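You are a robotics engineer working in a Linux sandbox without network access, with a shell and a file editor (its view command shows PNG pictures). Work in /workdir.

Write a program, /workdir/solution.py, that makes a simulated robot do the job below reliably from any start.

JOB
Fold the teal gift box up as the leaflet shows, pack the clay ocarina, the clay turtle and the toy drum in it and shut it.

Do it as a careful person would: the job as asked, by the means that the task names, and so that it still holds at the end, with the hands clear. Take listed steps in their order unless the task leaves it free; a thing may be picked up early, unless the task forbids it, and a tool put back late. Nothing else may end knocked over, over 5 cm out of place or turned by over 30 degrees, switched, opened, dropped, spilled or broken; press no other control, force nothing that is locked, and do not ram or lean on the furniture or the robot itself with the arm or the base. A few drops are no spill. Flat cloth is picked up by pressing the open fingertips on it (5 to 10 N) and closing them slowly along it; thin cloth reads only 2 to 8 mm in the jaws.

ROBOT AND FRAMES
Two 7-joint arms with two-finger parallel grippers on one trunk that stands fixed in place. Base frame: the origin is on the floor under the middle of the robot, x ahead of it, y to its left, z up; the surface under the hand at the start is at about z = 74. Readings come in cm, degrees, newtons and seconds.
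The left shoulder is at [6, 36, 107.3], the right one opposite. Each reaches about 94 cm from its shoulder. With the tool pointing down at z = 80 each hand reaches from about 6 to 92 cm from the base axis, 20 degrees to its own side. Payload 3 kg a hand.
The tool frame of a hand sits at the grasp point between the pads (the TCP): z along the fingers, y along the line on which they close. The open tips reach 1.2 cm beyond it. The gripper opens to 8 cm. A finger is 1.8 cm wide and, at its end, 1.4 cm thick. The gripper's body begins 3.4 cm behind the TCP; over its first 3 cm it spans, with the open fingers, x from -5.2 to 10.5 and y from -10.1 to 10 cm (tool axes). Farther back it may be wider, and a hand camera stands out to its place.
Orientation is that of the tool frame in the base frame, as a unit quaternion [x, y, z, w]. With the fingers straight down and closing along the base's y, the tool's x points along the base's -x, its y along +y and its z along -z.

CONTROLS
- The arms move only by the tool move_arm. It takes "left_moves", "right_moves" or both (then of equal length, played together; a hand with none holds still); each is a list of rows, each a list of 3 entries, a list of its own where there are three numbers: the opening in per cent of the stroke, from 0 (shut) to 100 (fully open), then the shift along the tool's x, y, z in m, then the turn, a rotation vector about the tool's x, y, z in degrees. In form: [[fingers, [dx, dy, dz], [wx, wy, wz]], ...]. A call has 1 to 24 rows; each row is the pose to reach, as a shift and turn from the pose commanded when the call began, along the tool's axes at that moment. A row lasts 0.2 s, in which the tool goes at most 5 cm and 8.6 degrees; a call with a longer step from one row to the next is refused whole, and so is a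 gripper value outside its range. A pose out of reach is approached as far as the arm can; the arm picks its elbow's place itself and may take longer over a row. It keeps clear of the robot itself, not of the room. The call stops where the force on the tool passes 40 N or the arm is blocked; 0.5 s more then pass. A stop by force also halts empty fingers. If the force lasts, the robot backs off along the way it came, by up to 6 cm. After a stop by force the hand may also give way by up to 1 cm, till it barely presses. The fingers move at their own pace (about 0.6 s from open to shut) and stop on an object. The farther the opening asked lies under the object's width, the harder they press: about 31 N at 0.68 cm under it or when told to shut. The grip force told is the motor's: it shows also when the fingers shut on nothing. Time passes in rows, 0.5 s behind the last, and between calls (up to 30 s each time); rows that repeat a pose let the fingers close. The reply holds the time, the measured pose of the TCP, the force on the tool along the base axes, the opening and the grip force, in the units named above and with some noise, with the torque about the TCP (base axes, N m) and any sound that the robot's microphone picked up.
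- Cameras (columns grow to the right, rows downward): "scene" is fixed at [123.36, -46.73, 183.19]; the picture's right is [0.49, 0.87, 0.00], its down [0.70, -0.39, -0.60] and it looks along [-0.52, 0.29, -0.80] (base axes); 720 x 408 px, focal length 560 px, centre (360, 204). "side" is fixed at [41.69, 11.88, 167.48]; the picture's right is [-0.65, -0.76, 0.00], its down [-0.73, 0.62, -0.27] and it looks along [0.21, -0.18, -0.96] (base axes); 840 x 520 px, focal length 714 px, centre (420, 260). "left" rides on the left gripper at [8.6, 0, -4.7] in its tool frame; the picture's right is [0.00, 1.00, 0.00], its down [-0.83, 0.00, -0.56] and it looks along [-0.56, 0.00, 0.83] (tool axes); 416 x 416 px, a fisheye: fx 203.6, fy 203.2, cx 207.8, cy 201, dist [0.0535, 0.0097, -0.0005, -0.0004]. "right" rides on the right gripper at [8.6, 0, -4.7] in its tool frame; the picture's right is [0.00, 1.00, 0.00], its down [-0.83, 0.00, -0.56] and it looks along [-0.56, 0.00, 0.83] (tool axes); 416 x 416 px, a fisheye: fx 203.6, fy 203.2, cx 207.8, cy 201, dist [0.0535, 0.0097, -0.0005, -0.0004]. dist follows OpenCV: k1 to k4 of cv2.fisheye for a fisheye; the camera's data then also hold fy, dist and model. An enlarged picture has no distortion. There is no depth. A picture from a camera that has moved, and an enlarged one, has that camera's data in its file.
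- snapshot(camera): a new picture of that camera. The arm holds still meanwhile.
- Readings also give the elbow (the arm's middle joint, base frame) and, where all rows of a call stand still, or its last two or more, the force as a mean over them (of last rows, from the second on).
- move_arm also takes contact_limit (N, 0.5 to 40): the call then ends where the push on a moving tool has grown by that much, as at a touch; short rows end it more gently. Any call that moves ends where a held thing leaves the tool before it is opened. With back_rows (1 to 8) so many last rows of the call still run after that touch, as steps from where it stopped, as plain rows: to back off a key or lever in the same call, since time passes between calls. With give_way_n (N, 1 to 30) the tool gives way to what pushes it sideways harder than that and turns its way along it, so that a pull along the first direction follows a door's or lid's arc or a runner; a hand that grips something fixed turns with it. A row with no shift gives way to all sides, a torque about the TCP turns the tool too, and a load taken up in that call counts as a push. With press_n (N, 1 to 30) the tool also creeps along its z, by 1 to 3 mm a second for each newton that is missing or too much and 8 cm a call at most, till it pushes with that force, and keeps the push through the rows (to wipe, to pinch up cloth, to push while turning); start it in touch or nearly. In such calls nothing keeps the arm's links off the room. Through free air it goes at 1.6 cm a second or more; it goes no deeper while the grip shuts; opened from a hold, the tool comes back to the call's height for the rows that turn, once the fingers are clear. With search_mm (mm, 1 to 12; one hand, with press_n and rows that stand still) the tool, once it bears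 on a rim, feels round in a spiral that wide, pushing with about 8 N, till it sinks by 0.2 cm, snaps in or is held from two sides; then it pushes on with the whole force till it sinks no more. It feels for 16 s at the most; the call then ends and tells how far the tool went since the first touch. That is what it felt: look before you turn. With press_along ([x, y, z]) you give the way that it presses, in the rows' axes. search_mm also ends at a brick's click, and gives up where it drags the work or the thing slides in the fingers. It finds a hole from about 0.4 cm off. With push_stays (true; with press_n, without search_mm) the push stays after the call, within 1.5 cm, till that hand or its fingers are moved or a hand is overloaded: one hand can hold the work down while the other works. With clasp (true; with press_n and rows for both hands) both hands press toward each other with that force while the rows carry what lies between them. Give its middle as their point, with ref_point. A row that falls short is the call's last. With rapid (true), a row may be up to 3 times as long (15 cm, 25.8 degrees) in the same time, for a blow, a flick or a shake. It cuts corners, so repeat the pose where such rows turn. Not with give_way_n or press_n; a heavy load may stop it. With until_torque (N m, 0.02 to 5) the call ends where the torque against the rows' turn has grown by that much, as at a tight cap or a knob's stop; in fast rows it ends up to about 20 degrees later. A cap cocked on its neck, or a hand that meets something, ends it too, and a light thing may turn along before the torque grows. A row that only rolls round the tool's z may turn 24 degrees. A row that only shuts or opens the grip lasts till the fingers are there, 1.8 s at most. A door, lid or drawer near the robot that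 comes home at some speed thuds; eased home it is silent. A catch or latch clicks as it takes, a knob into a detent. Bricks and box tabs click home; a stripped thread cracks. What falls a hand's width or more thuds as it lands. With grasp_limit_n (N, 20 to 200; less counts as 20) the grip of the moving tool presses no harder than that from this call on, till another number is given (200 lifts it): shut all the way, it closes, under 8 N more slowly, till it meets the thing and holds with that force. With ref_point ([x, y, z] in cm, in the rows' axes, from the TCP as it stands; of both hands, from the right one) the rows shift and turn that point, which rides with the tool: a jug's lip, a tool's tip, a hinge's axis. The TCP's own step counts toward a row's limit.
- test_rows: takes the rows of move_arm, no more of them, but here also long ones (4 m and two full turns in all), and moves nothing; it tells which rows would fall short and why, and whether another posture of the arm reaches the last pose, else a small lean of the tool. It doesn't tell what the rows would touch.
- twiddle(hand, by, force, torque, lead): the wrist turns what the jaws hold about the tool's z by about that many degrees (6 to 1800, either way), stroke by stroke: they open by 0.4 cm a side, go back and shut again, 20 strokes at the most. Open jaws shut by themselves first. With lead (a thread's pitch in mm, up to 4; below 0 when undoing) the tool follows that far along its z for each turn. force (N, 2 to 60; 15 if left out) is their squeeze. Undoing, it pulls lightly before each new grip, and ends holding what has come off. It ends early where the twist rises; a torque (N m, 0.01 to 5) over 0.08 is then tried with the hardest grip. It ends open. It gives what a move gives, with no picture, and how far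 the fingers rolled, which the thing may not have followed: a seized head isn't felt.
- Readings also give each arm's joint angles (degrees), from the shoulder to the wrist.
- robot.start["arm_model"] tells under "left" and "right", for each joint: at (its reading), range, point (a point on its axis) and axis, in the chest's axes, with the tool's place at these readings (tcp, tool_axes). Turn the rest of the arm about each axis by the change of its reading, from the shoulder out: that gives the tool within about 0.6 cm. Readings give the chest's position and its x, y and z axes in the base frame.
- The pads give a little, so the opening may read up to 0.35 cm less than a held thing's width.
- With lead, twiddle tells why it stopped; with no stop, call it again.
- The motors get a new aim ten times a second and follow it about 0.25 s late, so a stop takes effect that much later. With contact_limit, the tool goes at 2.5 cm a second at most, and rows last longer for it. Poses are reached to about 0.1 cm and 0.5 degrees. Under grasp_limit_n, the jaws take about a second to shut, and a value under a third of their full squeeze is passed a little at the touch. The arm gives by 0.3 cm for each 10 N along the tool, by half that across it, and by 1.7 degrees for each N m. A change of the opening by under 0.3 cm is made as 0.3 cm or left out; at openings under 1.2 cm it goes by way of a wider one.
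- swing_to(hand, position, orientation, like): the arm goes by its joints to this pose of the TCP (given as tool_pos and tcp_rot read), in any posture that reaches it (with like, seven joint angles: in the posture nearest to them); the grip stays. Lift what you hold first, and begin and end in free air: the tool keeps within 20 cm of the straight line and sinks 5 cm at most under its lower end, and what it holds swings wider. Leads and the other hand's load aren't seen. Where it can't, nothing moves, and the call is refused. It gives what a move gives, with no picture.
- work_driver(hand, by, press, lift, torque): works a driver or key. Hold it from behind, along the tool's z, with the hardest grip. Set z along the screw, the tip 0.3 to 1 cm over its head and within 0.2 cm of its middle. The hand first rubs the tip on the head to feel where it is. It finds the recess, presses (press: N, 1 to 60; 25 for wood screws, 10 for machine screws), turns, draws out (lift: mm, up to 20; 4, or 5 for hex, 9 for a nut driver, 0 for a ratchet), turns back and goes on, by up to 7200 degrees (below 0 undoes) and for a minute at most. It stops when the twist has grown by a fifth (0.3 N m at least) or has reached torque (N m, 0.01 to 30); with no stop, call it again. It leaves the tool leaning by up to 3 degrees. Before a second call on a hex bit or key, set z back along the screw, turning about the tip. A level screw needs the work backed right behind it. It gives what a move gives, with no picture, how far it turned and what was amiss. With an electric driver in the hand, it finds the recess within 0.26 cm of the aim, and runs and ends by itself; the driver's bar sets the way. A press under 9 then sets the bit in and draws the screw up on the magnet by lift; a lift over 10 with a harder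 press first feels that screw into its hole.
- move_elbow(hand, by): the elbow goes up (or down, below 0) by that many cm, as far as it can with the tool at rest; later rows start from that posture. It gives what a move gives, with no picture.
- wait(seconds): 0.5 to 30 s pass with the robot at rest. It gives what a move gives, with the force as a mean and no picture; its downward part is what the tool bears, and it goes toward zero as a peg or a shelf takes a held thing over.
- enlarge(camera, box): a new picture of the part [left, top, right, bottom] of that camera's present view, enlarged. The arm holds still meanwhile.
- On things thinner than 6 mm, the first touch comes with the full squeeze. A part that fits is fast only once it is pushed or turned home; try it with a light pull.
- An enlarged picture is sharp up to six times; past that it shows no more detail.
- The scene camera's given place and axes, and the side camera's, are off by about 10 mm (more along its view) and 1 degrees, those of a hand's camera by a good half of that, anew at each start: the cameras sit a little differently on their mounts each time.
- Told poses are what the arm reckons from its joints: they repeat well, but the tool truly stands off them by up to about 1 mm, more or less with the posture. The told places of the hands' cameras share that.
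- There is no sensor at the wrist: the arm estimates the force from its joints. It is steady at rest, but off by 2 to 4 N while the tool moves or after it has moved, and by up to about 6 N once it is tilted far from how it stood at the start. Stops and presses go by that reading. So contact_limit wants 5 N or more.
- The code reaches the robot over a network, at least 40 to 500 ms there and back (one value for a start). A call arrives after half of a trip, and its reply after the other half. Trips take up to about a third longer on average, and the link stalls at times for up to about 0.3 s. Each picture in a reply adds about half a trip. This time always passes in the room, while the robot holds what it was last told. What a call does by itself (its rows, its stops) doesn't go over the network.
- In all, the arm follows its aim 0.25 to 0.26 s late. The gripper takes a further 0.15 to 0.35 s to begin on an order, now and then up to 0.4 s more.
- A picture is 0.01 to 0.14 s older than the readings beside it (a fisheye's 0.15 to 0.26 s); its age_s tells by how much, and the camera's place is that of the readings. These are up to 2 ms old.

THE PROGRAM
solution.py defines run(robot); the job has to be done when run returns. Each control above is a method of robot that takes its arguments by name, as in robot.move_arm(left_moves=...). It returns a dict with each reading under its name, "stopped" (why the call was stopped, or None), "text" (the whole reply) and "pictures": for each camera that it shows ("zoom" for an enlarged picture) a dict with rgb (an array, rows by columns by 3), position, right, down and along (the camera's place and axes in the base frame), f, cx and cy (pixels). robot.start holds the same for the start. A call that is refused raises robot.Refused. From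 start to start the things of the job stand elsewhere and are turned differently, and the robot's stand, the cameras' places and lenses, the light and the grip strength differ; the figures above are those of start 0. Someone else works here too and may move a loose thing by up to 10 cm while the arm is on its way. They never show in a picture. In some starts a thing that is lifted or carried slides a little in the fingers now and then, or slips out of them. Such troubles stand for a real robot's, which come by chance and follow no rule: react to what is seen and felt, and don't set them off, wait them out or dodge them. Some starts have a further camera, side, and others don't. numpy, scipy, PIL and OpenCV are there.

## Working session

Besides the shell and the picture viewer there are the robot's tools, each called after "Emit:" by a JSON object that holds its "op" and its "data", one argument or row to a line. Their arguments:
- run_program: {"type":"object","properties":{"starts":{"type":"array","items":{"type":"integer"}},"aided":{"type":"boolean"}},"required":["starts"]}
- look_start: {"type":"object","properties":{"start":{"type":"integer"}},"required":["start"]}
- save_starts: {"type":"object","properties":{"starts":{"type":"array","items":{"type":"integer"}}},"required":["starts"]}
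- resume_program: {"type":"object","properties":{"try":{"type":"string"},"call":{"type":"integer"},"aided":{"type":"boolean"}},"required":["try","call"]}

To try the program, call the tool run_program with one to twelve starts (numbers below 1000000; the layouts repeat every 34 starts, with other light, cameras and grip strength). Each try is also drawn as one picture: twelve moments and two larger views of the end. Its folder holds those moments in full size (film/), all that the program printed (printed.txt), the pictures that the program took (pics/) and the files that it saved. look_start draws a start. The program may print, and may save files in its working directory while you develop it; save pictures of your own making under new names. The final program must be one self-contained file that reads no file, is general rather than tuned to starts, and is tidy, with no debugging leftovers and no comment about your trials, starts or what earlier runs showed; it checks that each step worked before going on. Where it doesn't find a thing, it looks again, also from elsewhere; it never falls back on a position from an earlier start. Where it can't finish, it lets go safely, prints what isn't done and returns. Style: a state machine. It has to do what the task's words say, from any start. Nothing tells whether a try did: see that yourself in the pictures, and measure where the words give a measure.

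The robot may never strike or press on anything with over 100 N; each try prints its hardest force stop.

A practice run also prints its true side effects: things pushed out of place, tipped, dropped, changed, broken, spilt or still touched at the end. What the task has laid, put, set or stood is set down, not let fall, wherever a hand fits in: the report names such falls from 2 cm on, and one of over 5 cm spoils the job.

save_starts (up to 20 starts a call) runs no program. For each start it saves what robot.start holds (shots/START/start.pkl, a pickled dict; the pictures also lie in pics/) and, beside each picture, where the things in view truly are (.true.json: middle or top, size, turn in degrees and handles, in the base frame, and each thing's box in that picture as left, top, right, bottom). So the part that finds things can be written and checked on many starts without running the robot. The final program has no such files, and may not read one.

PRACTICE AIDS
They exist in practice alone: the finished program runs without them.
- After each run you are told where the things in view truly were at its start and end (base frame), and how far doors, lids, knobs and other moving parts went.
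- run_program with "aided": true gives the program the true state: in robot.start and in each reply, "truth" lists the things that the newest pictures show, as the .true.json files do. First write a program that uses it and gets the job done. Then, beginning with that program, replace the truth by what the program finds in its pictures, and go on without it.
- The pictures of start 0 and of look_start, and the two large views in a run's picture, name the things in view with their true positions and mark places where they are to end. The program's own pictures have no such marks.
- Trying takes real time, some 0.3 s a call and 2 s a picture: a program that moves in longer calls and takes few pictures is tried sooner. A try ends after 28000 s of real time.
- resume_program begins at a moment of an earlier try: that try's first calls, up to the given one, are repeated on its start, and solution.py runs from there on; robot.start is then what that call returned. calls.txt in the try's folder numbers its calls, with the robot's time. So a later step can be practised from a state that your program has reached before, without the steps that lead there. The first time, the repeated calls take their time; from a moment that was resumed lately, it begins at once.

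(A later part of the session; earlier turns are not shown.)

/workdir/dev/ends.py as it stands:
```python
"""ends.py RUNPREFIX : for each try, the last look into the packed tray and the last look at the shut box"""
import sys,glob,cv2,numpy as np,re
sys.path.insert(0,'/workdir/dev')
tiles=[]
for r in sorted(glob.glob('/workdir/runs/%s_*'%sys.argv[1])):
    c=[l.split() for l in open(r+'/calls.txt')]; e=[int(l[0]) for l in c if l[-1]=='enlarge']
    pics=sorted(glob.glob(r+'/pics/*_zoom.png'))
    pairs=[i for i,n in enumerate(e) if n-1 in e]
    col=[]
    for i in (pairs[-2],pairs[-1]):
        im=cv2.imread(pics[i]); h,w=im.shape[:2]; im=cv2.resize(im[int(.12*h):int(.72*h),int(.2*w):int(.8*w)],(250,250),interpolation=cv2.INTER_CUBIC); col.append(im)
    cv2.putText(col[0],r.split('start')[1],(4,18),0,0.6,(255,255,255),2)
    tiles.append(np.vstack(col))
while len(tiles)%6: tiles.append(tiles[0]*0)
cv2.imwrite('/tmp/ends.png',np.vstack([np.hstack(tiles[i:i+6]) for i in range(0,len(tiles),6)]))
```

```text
start 163: the program ran to its end; ended at 856 s after 383 calls; force stops 0; side effects: none; picture: runs/103_start163/film.png
truly, at the start (base frame, cm): teal gift box middle [56.4, -21.0, 74.1], turned -93.0 degrees; clay ocarina middle [74.5, -1.1, 75.1], turned -73.0 degrees; teal gift box inside top [56.5, -21.1, 74.3], turned -93.0 degrees; clay turtle middle [60.9, 2.7, 75.1], turned 28.0 degrees; toy drum middle [50.7, 5.1, 75.1], turned 118.0 degrees; leaflet middle [56.3, 19.8, 87.3], turned 0.0 degrees; teal gift box right back ear middle [65.6, -31.7, 74.1], turned to 0.0 degrees (shut 90.0, open 0.0); teal gift box right side middle [55.9, -31.3, 74.1], turned to -0.0 degrees (shut 90.0, open 0.0); teal gift box back wall middle [66.1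, -21.5, 74.1], turned to -0.0 degrees (shut 90.0, open 0.0); teal gift box right lid wing middle [75.2, -31.0, 74.1], turned to 0.0 degrees (shut 90.0, open 0.0); teal gift box right front ear middle [46.2, -30.8, 74.1], turned to -0.0 degrees (shut 90.0, open 0.0); teal gift box lid middle [75.3, -21.9, 74.1], turned to 0.0 degrees (shut 90.0, open 0.0); teal gift box front wall middle [46.6, -20.6, 74.1], turned to -0.0 degrees (shut 90.0, open 0.0); teal gift box wall top middle [43.8, -20.5, 74.1], turned to -0.0 degrees (shut 90.0, open 0.0); teal gift box left back ear middle [66.5, -11.3, 74.1], turned to 0.0 degrees (shut 90.0, open 0.0); teal gift box left side middle [56.8, -10.8, 74.1], turned to -0.0 degrees (shut 90.0, open 0.0)
truly, at the end (base frame, cm): teal gift box middle [56.1, -7.5, 74.1], turned 90.0 degrees; clay ocarina middle [54.5, -4.1, 75.4], turned 96.0 degrees; teal gift box inside top [56.0, -7.5, 74.3], turned 90.0 degrees; clay turtle middle [55.0, -9.9, 75.4], turned 43.0 degrees; toy drum middle [59.4, -7.0, 75.4], turned 49.0 degrees; leaflet middle [56.3, 19.8, 87.3], turned 0.0 degrees; teal gift box left lid wing middle [55.6, -14.7, 77.0], turned to 89.9 degrees (shut 90.0, open 0.0); teal gift box right lid wing middle [55.7, -0.3, 77.0], turned to 91.2 degrees (shut 90.0, open 0.0); teal gift box left side middle [56.1, -15.1, 76.7], turned to 91.5 degrees (shut 90.0, open 0.0); teal gift box right side middle [56.2, 0.1, 76.7], turned to 90.0 degrees (shut 90.0, open 0.0); teal gift box lid middle [55.4, -7.5, 78.9], turned to 95.1 degrees (shut 90.0, open 0.0); teal gift box wall top middle [63.0, -7.5, 79.3], turned to 89.9 degrees (shut 90.0, open 0.0); teal gift box left back ear middle [49.3, -12.2, 76.6], turned to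 89.5 degrees (shut 90.0, open 0.0); teal gift box right back ear middle [49.3, -2.7, 76.7], turned to 89.5 degrees (shut 90.0, open 0.0); teal gift box left front ear middle [63.0, -12.2, 76.6], turned to 89.6 degrees (shut 90.0, open 0.0); teal gift box right front ear middle [63.0, -2.8, 76.7], turned to 89.6 degrees (shut 90.0, open 0.0)
truly, parts that move: teal gift box right back ear turns from 90 (shut) to 0 (open) degrees: 0 at the start, -48 to 165.1 on the way, 89.5 at the end; teal gift box right side turns from 90 (shut) to 0 (open) degrees: -0 at the start, -0 to 152.6 on the way, 90 at the end; teal gift box back wall turns from 90 (shut) to 0 (open) degrees: -0 at the start, -0.2 to 90.5 on the way, 87.7 at the end; teal gift box right lid wing turns from 90 (shut) to 0 (open) degrees: 0 at the start, 0 to 171.2 on the way, 91.2 at the end; teal gift box right front ear turns from 90 (shut) to 0 (open) degrees: -0 at the start, -48 to 163.4 on the way, 89.6 at the end; teal gift box lid turns from 90 (shut) to 0 (open) degrees: 0 at the start, -0.9 to 95.1 on the way, 95.1 at the end; teal gift box front wall turns from 90 (shut) to 0 (open) degrees: -0 at the start, -0.1 to 90.6 on the way, 89.4 at the end; teal gift box wall top turns from 90 (shut) to 0 (open) degrees: -0 at the start, -0 to 98.4 on the way, 89.9 at the end
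The box is folded, packed and shut.

start 164: the program ran to its end; ended at 824 s after 388 calls; force stops 0; side effects: none; picture: runs/103_start164/film.png
truly, at the start (base frame, cm): teal gift box middle [51.3, -6.4, 74.1], turned 100.0 degrees; clay ocarina middle [70.5, 10.4, 75.1], turned 43.0 degrees; teal gift box inside top [51.2, -6.4, 74.3], turned 100.0 degrees; clay turtle middle [57.8, 12.5, 75.1], turned -5.0 degrees; toy drum middle [43.2, 11.3, 75.1], turned 152.0 degrees; leaflet middle [58.2, 30.3, 87.3], turned 0.0 degrees; teal gift box left front ear middle [62.7, -14.8, 74.1], turned to -0.0 degrees (shut 90.0, open 0.0); teal gift box right side middle [49.6, 3.7, 74.1], turned to -0.0 degrees (shut 90.0, open 0.0); teal gift box right front ear middle [59.3, 5.3, 74.1], turned to -0.0 degrees (shut 90.0, open 0.0); teal gift box left side middle [53.1, -16.5, 74.1], turned to -0.0 degrees (shut 90.0, open 0.0); teal gift box right back ear middle [40.1, 2.0, 74.1], turned to 0.0 degrees (shut 90.0, open 0.0); teal gift box front wall middle [60.9, -4.8, 74.1], turned to -0.0 degrees (shut 90.0, open 0.0); teal gift box wall top middle [63.8, -4.3, 74.1], turned to -0.0 degrees (shut 90.0, open 0.0); teal gift box inner wall middle [66.6, -3.8, 74.1], turned to -0.0 degrees (shut 90.0, open 0.0); teal gift box left back ear middle [43.5, -18.1, 74.1], turned to 0.0 degrees (shut 90.0, open 0.0); teal gift box right lid wing middle [30.9, -0.6, 74.1], turned to 0.0 degrees (shut 90.0, open 0.0)
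truly, at the end (base frame, cm): teal gift box middle [58.5, -4.4, 74.1], turned 90.0 degrees; clay ocarina middle [57.0, -7.6, 75.4], turned 91.0 degrees; teal gift box inside top [58.4, -4.4, 74.3], turned 90.0 degrees; clay turtle middle [57.2, -1.9, 75.4], turned -55.0 degrees; toy drum middle [61.9, -4.8, 75.4], turned -115.0 degrees; teal gift box left lid wing middle [58.1, -11.5, 77.0], turned to 91.9 degrees (shut 90.0, open 0.0); teal gift box right lid wing middle [58.0, 2.8, 77.0], turned to 91.1 degrees (shut 90.0, open 0.0); teal gift box left side middle [58.6, -12.0, 76.7], turned to 90.6 degrees (shut 90.0, open 0.0); teal gift box right side middle [58.5, 3.2, 76.7], turned to 90.3 degrees (shut 90.0, open 0.0); leaflet middle [58.2, 30.3, 87.3], turned 0.0 degrees; teal gift box lid middle [57.8, -4.4, 78.9], turned to 94.9 degrees (shut 90.0, open 0.0); teal gift box wall top middle [65.4, -4.4, 79.3], turned to 82.7 degrees (shut 90.0, open 0.0); teal gift box left back ear middle [51.7, -9.2, 76.7], turned to 89.5 degrees (shut 90.0, open 0.0); teal gift box right back ear middle [51.7, 0.4, 76.7], turned to 89.5 degrees (shut 90.0, open 0.0); teal gift box left front ear middle [65.4, -9.1, 76.7], turned to 89.6 degrees (shut 90.0, open 0.0); teal gift box right front ear middle [65.4, 0.3, 76.7], turned to 89.6 degrees (shut 90.0, open 0.0)
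truly, parts that move: teal gift box left front ear turns from 90 (shut) to 0 (open) degrees: -0 at the start, -48 to 165.2 on the way, 89.6 at the end; teal gift box right side turns from 90 (shut) to 0 (open) degrees: -0 at the start, -0 to 151.7 on the way, 90.3 at the end; teal gift box right front ear turns from 90 (shut) to 0 (open) degrees: -0 at the start, -44.7 to 163.7 on the way, 89.6 at the end; teal gift box left side turns from 90 (shut) to 0 (open) degrees: -0 at the start, -0 to 152.7 on the way, 90.6 at the end; teal gift box right back ear turns from 90 (shut) to 0 (open) degrees: 0 at the start, -44.6 to 163 on the way, 89.5 at the end; teal gift box front wall turns from 90 (shut) to 0 (open) degrees: -0 at the start, -0 to 90.1 on the way, 89.5 at the end; teal gift box wall top turns from 90 (shut) to 0 (open) degrees: -0 at the start, -0 to 90.3 on the way, 82.7 at the end; teal gift box inner wall turns from 90 (shut) to 0 (open) degrees: -0 at the start, -3.8 to 110.1 on the way, 96.4 at the end
The box is folded, packed and shut.

start 165: the program ran to its end; ended at 885 s after 388 calls; force stops 0; side effects: none; picture: runs/103_start165/film.png
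truly, at the start (base frame, cm): teal gift box middle [66.9, -12.9, 74.1], turned 76.0 degrees; clay ocarina middle [82.5, 3.9, 75.1], turned 82.0 degrees; teal gift box inside top [66.8, -12.9, 74.3], turned 76.0 degrees; clay turtle middle [69.6, 12.2, 75.1], turned -90.0 degrees; toy drum middle [57.7, 10.0, 75.1], turned -87.0 degrees; leaflet middle [66.9, 27.7, 87.3], turned 1.0 degrees; teal gift box left side middle [64.6, -22.8, 74.1], turned to -0.0 degrees (shut 90.0, open 0.0); teal gift box right back ear middle [59.9, -0.7, 74.1], turned to 0.0 degrees (shut 90.0, open 0.0); teal gift box right lid wing middle [50.4, 0.5, 74.1], turned to 0.0 degrees (shut 90.0, open 0.0); teal gift box left back ear middle [55.1, -20.5, 74.1], turned to 0.0 degrees (shut 90.0, open 0.0); teal gift box left front ear middle [74.0, -25.1, 74.1], turned to -0.0 degrees (shut 90.0, open 0.0); teal gift box back wall middle [57.5, -10.6, 74.1], turned to -0.0 degrees (shut 90.0, open 0.0); teal gift box front wall middle [76.4, -15.2, 74.1], turned to -0.0 degrees (shut 90.0, open 0.0); teal gift box right side middle [69.3, -3.0, 74.1], turned to -0.0 degrees (shut 90.0, open 0.0); teal gift box left lid wing middle [46.1, -17.3, 74.1], turned to 0.0 degrees (shut 90.0, open 0.0); teal gift box wall top middle [79.2, -15.9, 74.1], turned to -0.0 degrees (shut 90.0, open 0.0)
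truly, at the end (base frame, cm): teal gift box middle [60.6, -0.1, 74.1], turned 89.0 degrees; clay ocarina middle [59.1, -3.0, 75.4], turned -152.0 degrees; teal gift box inside top [60.4, -0.1, 74.3], turned 89.0 degrees; clay turtle middle [59.3, 2.7, 75.4], turned -63.0 degrees; toy drum middle [63.5, 0.3, 75.4], turned -166.0 degrees; leaflet middle [68.8, 27.8, 87.3], turned 3.0 degrees; teal gift box left lid wing middle [60.0, -7.2, 77.0], turned to 92.5 degrees (shut 90.0, open 0.0); teal gift box left side middle [60.4, -7.7, 76.7], turned to 90.6 degrees (shut 90.0, open 0.0); teal gift box right lid wing middle [60.2, 7.0, 77.0], turned to 92.4 degrees (shut 90.0, open 0.0); teal gift box right side middle [60.7, 7.5, 76.7], turned to 90.2 degrees (shut 90.0, open 0.0); teal gift box lid middle [59.9, -0.1, 78.9], turned to 95.1 degrees (shut 90.0, open 0.0); teal gift box wall top middle [67.4, -0.2, 79.3], turned to 85.1 degrees (shut 90.0, open 0.0); teal gift box left back ear middle [53.6, -4.8, 76.7], turned to 89.5 degrees (shut 90.0, open 0.0); teal gift box right back ear middle [53.8, 4.8, 76.7], turned to 89.5 degrees (shut 90.0, open 0.0); teal gift box left front ear middle [67.3, -4.9, 76.7], turned to 89.6 degrees (shut 90.0, open 0.0); teal gift box right front ear middle [67.5, 4.5, 76.7], turned to 89.6 degrees (shut 90.0, open 0.0)
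truly, parts that move: teal gift box left side turns from 90 (shut) to 0 (open) degrees: -0 at the start, -0 to 153.1 on the way, 90.6 at the end; teal gift box right back ear turns from 90 (shut) to 0 (open) degrees: 0 at the start, -41.7 to 161.8 on the way, 89.5 at the end; teal gift box right lid wing turns from 90 (shut) to 0 (open) degrees: 0 at the start, 0 to 171.4 on the way, 92.4 at the end; teal gift box left back ear turns from 90 (shut) to 0 (open) degrees: 0 at the start, -49.1 to 164.9 on the way, 89.5 at the end; teal gift box left front ear turns from 90 (shut) to 0 (open) degrees: -0 at the start, -49.1 to 161.9 on the way, 89.6 at the end; teal gift box back wall turns from 90 (shut) to 0 (open) degrees: -0 at the start, -0.7 to 90.5 on the way, 87.7 at the end; teal gift box front wall turns from 90 (shut) to 0 (open) degrees: -0 at the start, -0 to 90.4 on the way, 89.5 at the end; teal gift box right side turns from 90 (shut) to 0 (open) degrees: -0 at the start, -0 to 150.9 on the way, 90.2 at the end
The box is folded, packed and shut.

start 166: the program ran to its end; ended at 887 s after 396 calls; force stops 0; side effects: none; picture: runs/103_start166/film.png
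truly, at the start (base frame, cm): teal gift box middle [58.0, -14.1, 74.1], turned 62.0 degrees; clay ocarina middle [75.4, -2.7, 75.1], turned -58.0 degrees; teal gift box inside top [57.9, -14.1, 74.3], turned 62.0 degrees; clay turtle middle [61.0, 5.4, 75.1], turned -116.0 degrees; toy drum middle [52.5, 7.6, 75.1], turned 180.0 degrees; leaflet middle [62.3, 24.2, 87.3], turned -4.0 degrees; teal gift box left front ear middle [61.9, -27.7, 74.1], turned to -0.0 degrees (shut 90.0, open 0.0); teal gift box left side middle [53.2, -23.2, 74.1], turned to -0.0 degrees (shut 90.0, open 0.0); teal gift box right lid wing middle [45.2, 2.9, 74.1], turned to 0.0 degrees (shut 90.0, open 0.0); teal gift box right back ear middle [54.2, -0.6, 74.1], turned to 0.0 degrees (shut 90.0, open 0.0); teal gift box left back ear middle [44.7, -18.7, 74.1], turned to 0.0 degrees (shut 90.0, open 0.0); teal gift box front wall middle [66.6, -18.7, 74.1], turned to -0.0 degrees (shut 90.0, open 0.0); teal gift box wall top middle [69.2, -20.0, 74.1], turned to -0.0 degrees (shut 90.0, open 0.0); teal gift box inner wall middle [71.7, -21.3, 74.1], turned to -0.0 degrees (shut 90.0, open 0.0); teal gift box lid middle [41.3, -5.3, 74.1], turned to 0.0 degrees (shut 90.0, open 0.0); teal gift box right side middle [62.8, -5.1, 74.1], turned to -0.0 degrees (shut 90.0, open 0.0)
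truly, at the end (base frame, cm): teal gift box middle [58.4, -4.5, 74.1], turned 89.0 degrees; clay ocarina middle [57.2, -7.6, 75.4], turned -92.0 degrees; teal gift box inside top [58.2, -4.5, 74.3], turned 89.0 degrees; clay turtle middle [57.2, -1.2, 75.4], turned 85.0 degrees; toy drum middle [61.5, -4.5, 75.4], turned -102.0 degrees; leaflet middle [62.3, 24.2, 87.3], turned -4.0 degrees; teal gift box right lid wing middle [58.0, 2.6, 77.0], turned to 91.6 degrees (shut 90.0, open 0.0); teal gift box left lid wing middle [57.8, -11.6, 77.0], turned to 92.0 degrees (shut 90.0, open 0.0); teal gift box right side middle [58.5, 3.1, 76.7], turned to 89.9 degrees (shut 90.0, open 0.0); teal gift box left side middle [58.3, -12.2, 76.7], turned to 90.2 degrees (shut 90.0, open 0.0); teal gift box lid middle [57.7, -4.5, 78.9], turned to 94.9 degrees (shut 90.0, open 0.0); teal gift box right back ear middle [51.6, 0.4, 76.7], turned to 89.5 degrees (shut 90.0, open 0.0); teal gift box wall top middle [65.2, -4.6, 79.3], turned to 83.5 degrees (shut 90.0, open 0.0); teal gift box left back ear middle [51.5, -9.2, 76.7], turned to 89.5 degrees (shut 90.0, open 0.0); teal gift box right front ear middle [65.3, 0.1, 76.7], turned to 89.6 degrees (shut 90.0, open 0.0); teal gift box left front ear middle [65.2, -9.3, 76.7], turned to 89.6 degrees (shut 90.0, open 0.0)
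truly, parts that move: teal gift box left front ear turns from 90 (shut) to 0 (open) degrees: -0 at the start, -39.8 to 162.6 on the way, 89.6 at the end; teal gift box left side turns from 90 (shut) to 0 (open) degrees: -0 at the start, -0 to 150.5 on the way, 90.2 at the end; teal gift box right lid wing turns from 90 (shut) to 0 (open) degrees: 0 at the start, 0 to 171.4 on the way, 91.6 at the end; teal gift box right back ear turns from 90 (shut) to 0 (open) degrees: 0 at the start, -45.1 to 160.9 on the way, 89.5 at the end; teal gift box left back ear turns from 90 (shut) to 0 (open) degrees: 0 at the start, -39.8 to 164.9 on the way, 89.5 at the end; teal gift box front wall turns from 90 (shut) to 0 (open) degrees: -0 at the start, -0 to 90.4 on the way, 89.5 at the end; teal gift box wall top turns from 90 (shut) to 0 (open) degrees: -0 at the start, -0 to 97.9 on the way, 83.5 at the end; teal gift box inner wall turns from 90 (shut) to 0 (open) degrees: -0 at the start, -3.1 to 110.5 on the way, 95.6 at the end
The box is folded, packed and shut.
```

View /workdir/runs/103_start152/film.png

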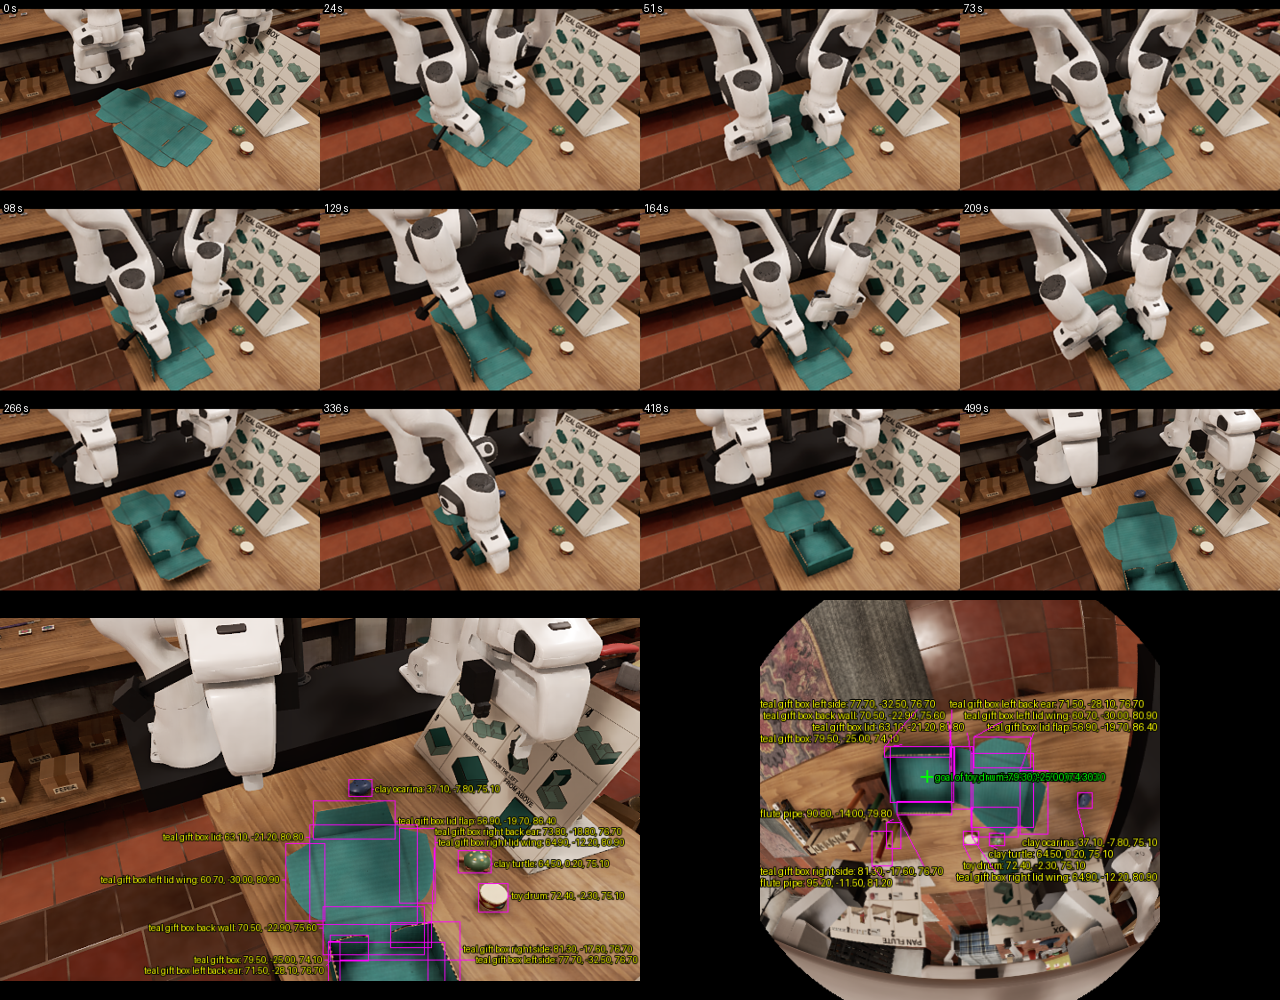

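```bash
cd /workdir; ls -d runs/*_start16 runs/*_start50 runs/*_start84 runs/*_start118 2>/dev/null | tr '\n' ' '; echo; awk '$NF=="enlarge"{printf "%s(%d) ", $1, $2}' runs/103_start152/calls.txt; echo; tail -45 runs/103_start152/calls.txt | awk '{printf "%s:%d:%s ", $1,$2,substr($NF,1,5)}'
```

```text
runs/036_start16 runs/065_start50 
4(4) 5(5) 9(12) 10(12) 12(16) 13(17) 23(39) 24(39) 45(84) 46(84) 67(132) 68(132) 85(176) 86(177) 103(221) 104(222) 123(265) 124(265) 137(300) 138(300) 157(348) 158(348) 167(369) 168(369) 197(424) 198(424) 218(475) 219(475) 
195:419:swing 196:424:swing 197:424:enlar 198:424:enlar 199:428:move_ 200:430:move_ 201:431:move_ 202:433:move_ 203:438:move_ 204:440:move_ 205:442:move_ 206:447:move_ 207:452:move_ 208:453:move_ 209:458:move_ 210:464:move_ 211:465:move_ 212:466:move_ 213:467:move_ 214:468:move_ 215:472:move_ 216:473:swing 217:474:swing 218:475:enlar 219:475:enlar 220:479:move_ 221:480:move_ 222:481:move_ 223:482:move_ 224:483:move_ 225:484:move_ 226:485:move_ 227:486:move_ 228:488:move_ 229:488:move_ 230:489:move_ 231:490:move_ 232:491:move_ 233:492:move_ 234:494:move_ 235:495:move_ 236:495:move_ 237:497:move_ 238:497:move_ 239:499:move_ 
```

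```bash
cd /workdir && cmp solution.py dev/final_v2.py && echo same && python3 dev/ends.py 103 && ls
```

```text
same
build.py
dev
geo0.py
last.sh
lg.sh
lo.sh
mont.py
ov.sh
pics
qq.sh
runs
shots
show0.py
solution.py
src
start0
v
```

```bash
cd /workdir && cat src/a_head* src/b_arms*
```

```text
"""Fold the teal gift box, pack three toys in it and shut it.

Lengths are in cm, angles in degrees. Box work is described in the box's own frame:
U across the box toward the robot's left, Y from the front wall toward the lid, Z up from the table.
"""
import re
from collections import Counter, namedtuple
from functools import partial

import cv2
import numpy as np
from scipy.ndimage import binary_fill_holes, map_coordinates
from scipy.spatial.transform import Rotation

HANDS = ('left', 'right')
SIDE = {'left': 1, 'right': -1}
OTHER = {'left': 'right', 'right': 'left'}
TABLE = 74.0
LEAFLET_LEAN = 0.5      # the leaflet leans away to the left by at least this much for each cm of height


def vec(*values):
    return np.array(values, float)


def sind(angle):
    return np.sin(np.radians(angle))


def cosd(angle):
    return np.cos(np.radians(angle))


def unit(angle):
    return vec(cosd(angle), sind(angle))


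def steps(start, end, size):
    """Values from just after start up to end, at most size apart."""
    return np.linspace(start, end, int(np.ceil(abs(end - start) / size - 1e-6)) + 1)[1:]


class Failed(Exception):
    """A step did not go as planned; the state machine looks again and decides."""


# ---------------------------------------------------------------- arms

TIP = 1.25              # fingertips beyond the TCP
FINGER = 1.25           # from a finger's pad to its back
HALF_WIDTH = 0.9        # half a finger's width
GRASP_LEVEL = 0.45      # fingertips over the floor when they take a toy
WRIST = 21.0            # wrist above the TCP, along the tool
REACH, FULL_REACH = 69.6, 71.7      # from the shoulder to the forearm's end: with ease, and at the most
ELBOW_ROOM = 28.5       # nearer to the trunk than this, two hands get in each other's way
FOREARM_ROOM = 13.5     # from the middle of the forearm's end to anything beside it
SHOULDER = {'left': vec(6, 36, 107.3), 'right': vec(6, -36, 107.3)}
MID_HEADING = {'left': 95.0, 'right': 230.0}    # middle of each wrist's travel
ELBOWS_UP = {'left': 15.0, 'right': 22.0}       # third joint, for elbows that stand up and only a little out
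ELBOWS_OUT = {'left': 45.0, 'right': 42.0}      # the same, for forearms that keep apart close to the trunk
DOWN = np.diag([1.0, -1.0, -1.0])

Pose = namedtuple('Pose', 'place axes opening')


def attitude(head, lean, roll):
    """Upright axes turned to a heading, leaned toward it and rolled toward its left."""
    return Rotation.from_euler('ZXY', [head, -roll, lean], degrees=True).as_matrix()


def hand_angles(hand, axes):
    """Heading (within the wrist's travel), lean and roll of a tool orientation."""
    head, roll, lean = Rotation.from_matrix(axes @ DOWN).as_euler('ZXY', degrees=True)
    return vec((head - MID_HEADING[hand] + 180) % 360 + MID_HEADING[hand] - 180, lean, -roll)


def twist(hand, pose):
    """How far the last joint stands from the middle of its travel in that pose, with the elbow up."""
    x, y, _ = pose.place - WRIST * pose.axes[:, 2] - SHOULDER[hand]
    return abs(hand_angles(hand, pose.axes)[0] - np.degrees(np.arctan2(y, x)) - 180 + 45 * SIDE[hand])


def forearm_end(hand, pose):
    """The forearm ends beside the wrist, toward the shoulder."""
    along = pose.axes[:, 2]
    wrist = pose.place - WRIST * along
    toward = np.cross(np.cross(along, SHOULDER[hand] - wrist), along)
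    return wrist + 8.8 * toward / np.linalg.norm(toward)


def stretch(hand, pose):
    """Distance from the shoulder to the forearm's end in that pose."""
    return np.linalg.norm(forearm_end(hand, pose) - SHOULDER[hand])


def safe_drop(z):
    """How far the TCP may sink in one row from that height, so that a thing in its way is not struck hard."""
    return max(0.85, (z - TABLE - 8) / 2)


class Frame:
    """A frame on the table. With mirror set its first axis is flipped."""

    def __init__(self, x, y, yaw=0.0, mirror=False, z=TABLE):
        self.origin, self.mirror = vec(x, y, z), mirror
        self.axes = attitude(yaw, 0, 0) @ np.diag([-1.0 if mirror else 1.0, 1.0, 1.0])

    def world(self, points):
        return self.origin + np.asarray(points, float) @ self.axes.T

    def local(self, points):
        return (np.asarray(points, float) - self.origin) @ self.axes

    def pose(self, point, head, lean=0.0, roll=0.0, opening=0.0, ahead=0.0, aside=0.0):
        """The pose that puts one spot of the fingertips' plane at point.

        The camera side of the hand faces head. The spot lies ahead (toward head) and aside
        (toward head + 90) of the middle between the tips.
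        """
        turn = self.axes @ attitude(head, lean, roll)
        x, z = turn[:, 0], -turn[:, 2]
        return Pose(self.world(point) - turn @ vec(ahead, aside, -TIP), np.c_[x, np.cross(z, x), z], opening)


class Arms:
    """Moves the hands through poses given in the base frame and keeps the latest readings."""

    def __init__(self, robot):
        self.robot = robot
        self.reply = robot.start
        self.aim = {hand: self.measured(hand) for hand in HANDS}
        self.stale = set()      # hands whose aim was last taken from a reading under load
        self.clicks = 0
        self.upset = False

    def measured(self, hand):
        axes = Rotation.from_quat(self.reply[hand + '_tcp_rot']).as_matrix()
        return Pose(vec(*self.reply[hand + '_tool_pos']), axes, min(8.0, self.opening(hand)))

    def opening(self, hand):
        return self.reply[hand + '_opening']

    def grips(self, hand):
        return self.opening(hand) > self.aim[hand].opening + 0.1 and self.reply[hand + '_grasp_force'] > 5

    def holds_toy(self, hand):
        return self.grips(hand) and self.aim[hand].opening == 0 and self.opening(hand) > 2.5

    def force(self, hand):
        return vec(*self.reply[hand + '_contact_force'])

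    def tips(self, hand):
        pose = self.measured(hand)
        return pose.place + TIP * pose.axes[:, 2]

    def shifted(self, hand, shift, opening=None):
        aim = self.aim[hand]
        return Pose(aim.place + shift, aim.axes, aim.opening if opening is None else opening)

    def raised(self, hand, by, opening=None):
        return self.shifted(hand, vec(0, 0, by), opening)

    def between(self, hand, start, end):
        return self._rows({hand: [end]}, 2, 15, {hand: start})[hand]

    def _rows(self, ways, step, turn, starts):
        """Cuts the ways into short rows, the same number for each hand."""
        rows = {hand: [] for hand in ways}
        last = dict(starts)
        for index in range(len(next(iter(ways.values())))):
            legs = {}
            for hand, way in ways.items():
                legs[hand] = [np.r_[pose.place, hand_angles(hand, pose.axes), pose.opening]
                              for pose in (last[hand], way[index])]
                last[hand] = way[index]
            count = 1
            for a, b in legs.values():
                dh, dl, dr = np.abs(b - a)[3:6]
                angle = np.sqrt(dh ** 2 + dl ** 2 + dr ** 2 + 2 * dh * dl * sind(max(abs(a[5]), abs(b[5]))))
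                count = max(count, int(np.ceil(max(np.linalg.norm((b - a)[:3]) / step, angle / turn) - 1e-6)))
            share = 0.0
            while share < 1 - 1e-6:
                share = min(1.0, share + 1 / count,
                            *[share + safe_drop(a[2] + (b[2] - a[2]) * share) / (a[2] - b[2])
                              for a, b in legs.values() if b[2] < a[2]])
                for hand, (a, b) in legs.items():
                    v = a + (b - a) * share
                    rows[hand].append(Pose(v[:3], attitude(*v[3:6]) @ DOWN, v[6]))
        return rows

    def _send(self, rows, options):
        """One call of move_arm; the aims follow what the robot then holds."""
        moves = {}
        for hand, poses in rows.items():
            place, axes, _ = self.aim[hand]
            moves[hand + '_moves'] = [
                [float(np.clip(pose.opening * 12.5, 0, 100)), ((pose.place - place) @ axes / 100).tolist(),
                 np.degrees(Rotation.from_matrix(axes.T @ pose.axes).as_rotvec()).tolist()] for pose in poses]
        self.reply = self.robot.move_arm(**moves, **options)
        self.clicks += sum(line.count('click') for line in self.reply['text'].splitlines() if line.startswith('heard'))
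        stop = self.reply['stopped'] or ''
        let_slip = re.search(r'row (\d+).*left the tool', stop)
        gentle = 'press_n' in options or 'as much' in stop or let_slip
        trouble = stop if stop and not gentle else None
        for hand, poses in rows.items():
            goal, now = poses[-1], self.measured(hand)
            short = hand + ' hand out of reach' in self.reply['text']
            off = np.linalg.norm(goal.place - now.place)
            turned = np.degrees(Rotation.from_matrix(goal.axes.T @ now.axes).magnitude())
            if stop or gentle or short:
                self.aim[hand] = Pose(now.place, goal.axes if gentle and turned < 1.7 else now.axes, goal.opening)
                self.stale.add(hand)
                if short and not stop and off > 0.7:
                    trouble = 'the %s hand fell short of its pose' % hand
                continue
            free = np.linalg.norm(goal.place - self.aim[hand].place) > 1 and np.linalg.norm(self.force(hand)) < 4.5
            if free and (hand in self.stale or off > 0.25 or turned > 0.9):
                goal = Pose(now.place, now.axes if turned > 0.9 else goal.axes, goal.opening)
                self.stale.discard(hand)
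            self.aim[hand] = goal
        if trouble:
            raise Failed(trouble)
        if let_slip:    # card slides out of the fingers in many a step; a lost toy shows in their opening
            rest = {hand: poses[int(let_slip.group(1)):] for hand, poses in rows.items()}
            return any(rest.values()) and self.move(rest, 4.9, 8.5, **options)
        return bool(stop)

    def move(self, ways, step=4.5, turn=8.0, **options):
        """Plays equally long lists of poses together. Tells whether a touch ended the move."""
        rows = self._rows(ways, step, turn, self.aim)
        if len(next(iter(rows.values()))) <= 24:
            return self._send(rows, options)
        if self._send({hand: poses[:24] for hand, poses in rows.items()}, options):
            return True
        return self.move({hand: poses[24:] for hand, poses in rows.items()}, 4.9, 8.5, **options)

    def swing(self, hand, pose, like):
        self.reply = self.robot.swing_to(hand=hand, position=pose.place.tolist(), like=list(like),
                                         orientation=Rotation.from_matrix(pose.axes).as_quat().tolist())
        self.aim[hand] = self.measured(hand)._replace(opening=self.aim[hand].opening)

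    def set_elbows(self, rolls):
        """Brings the elbows, which wander, to that posture. The hands have to be in free air."""
        for hand in HANDS:
            angles = vec(*self.reply[hand + '_joint angles'])
            off = angles[2] - rolls[hand]
            if abs(off) > 12:
                angles[[0, 2, 4]] += off, -off, -angles[4]
                self.swing(hand, self.aim[hand], angles.tolist())

    def move_elbow(self, hand, by):
        self.reply = self.robot.move_elbow(hand=hand, by=by)
        self.stale.add(hand)

    def make_room(self, hand):
        """Close to the trunk, lowers an elbow that stands outward: that takes its forearm away from the other one."""
        _, pitch, roll, *_ = self.reply[hand + '_joint angles']
        if self.aim[hand].place[0] < 52 and pitch * sind(roll) > 2:
            self.move_elbow(hand, -2.5)

    def unwind(self):
        """Swings an arm whose wrist has turned over up and back into the posture of the start."""
        for hand in HANDS:
            angles = self.reply[hand + '_joint angles']
            if abs(angles[4]) > 120 or angles[5] < -15:
                (x, y, _), axes, opening = self.aim[hand]
                upright = attitude(hand_angles(hand, axes)[0], 0, 0) @ DOWN
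                high = Pose(vec(np.clip(x, 45, 65), y + 6 * SIDE[hand], TABLE + 34), upright, opening)
                self.swing(hand, high, self.robot.start[hand + '_joint angles'])

    def go(self, hand, *poses, **options):
        return self.move({hand: poses}, **options)

    def touch(self, hand, goal, step=0.3):
        """Goes toward goal till the hand meets something."""
        return self.go(hand, goal, step=step, contact_limit=5)

    def press(self, hand, force, way=None, stay=False):
        """Presses straight down with that force, on the spot or along a way."""
        aim = self.aim[hand]
        self.go(hand, *way or [aim] * 4, press_n=force, push_stays=stay, press_along=(-aim.axes[2]).tolist())

    def grip(self, hand, pose, force):
        """Shuts the fingers in that pose and tells the width of what they hold."""
        self.go(hand, *[pose._replace(opening=0.0)] * 3, grasp_limit_n=force)
        return self.opening(hand)
```

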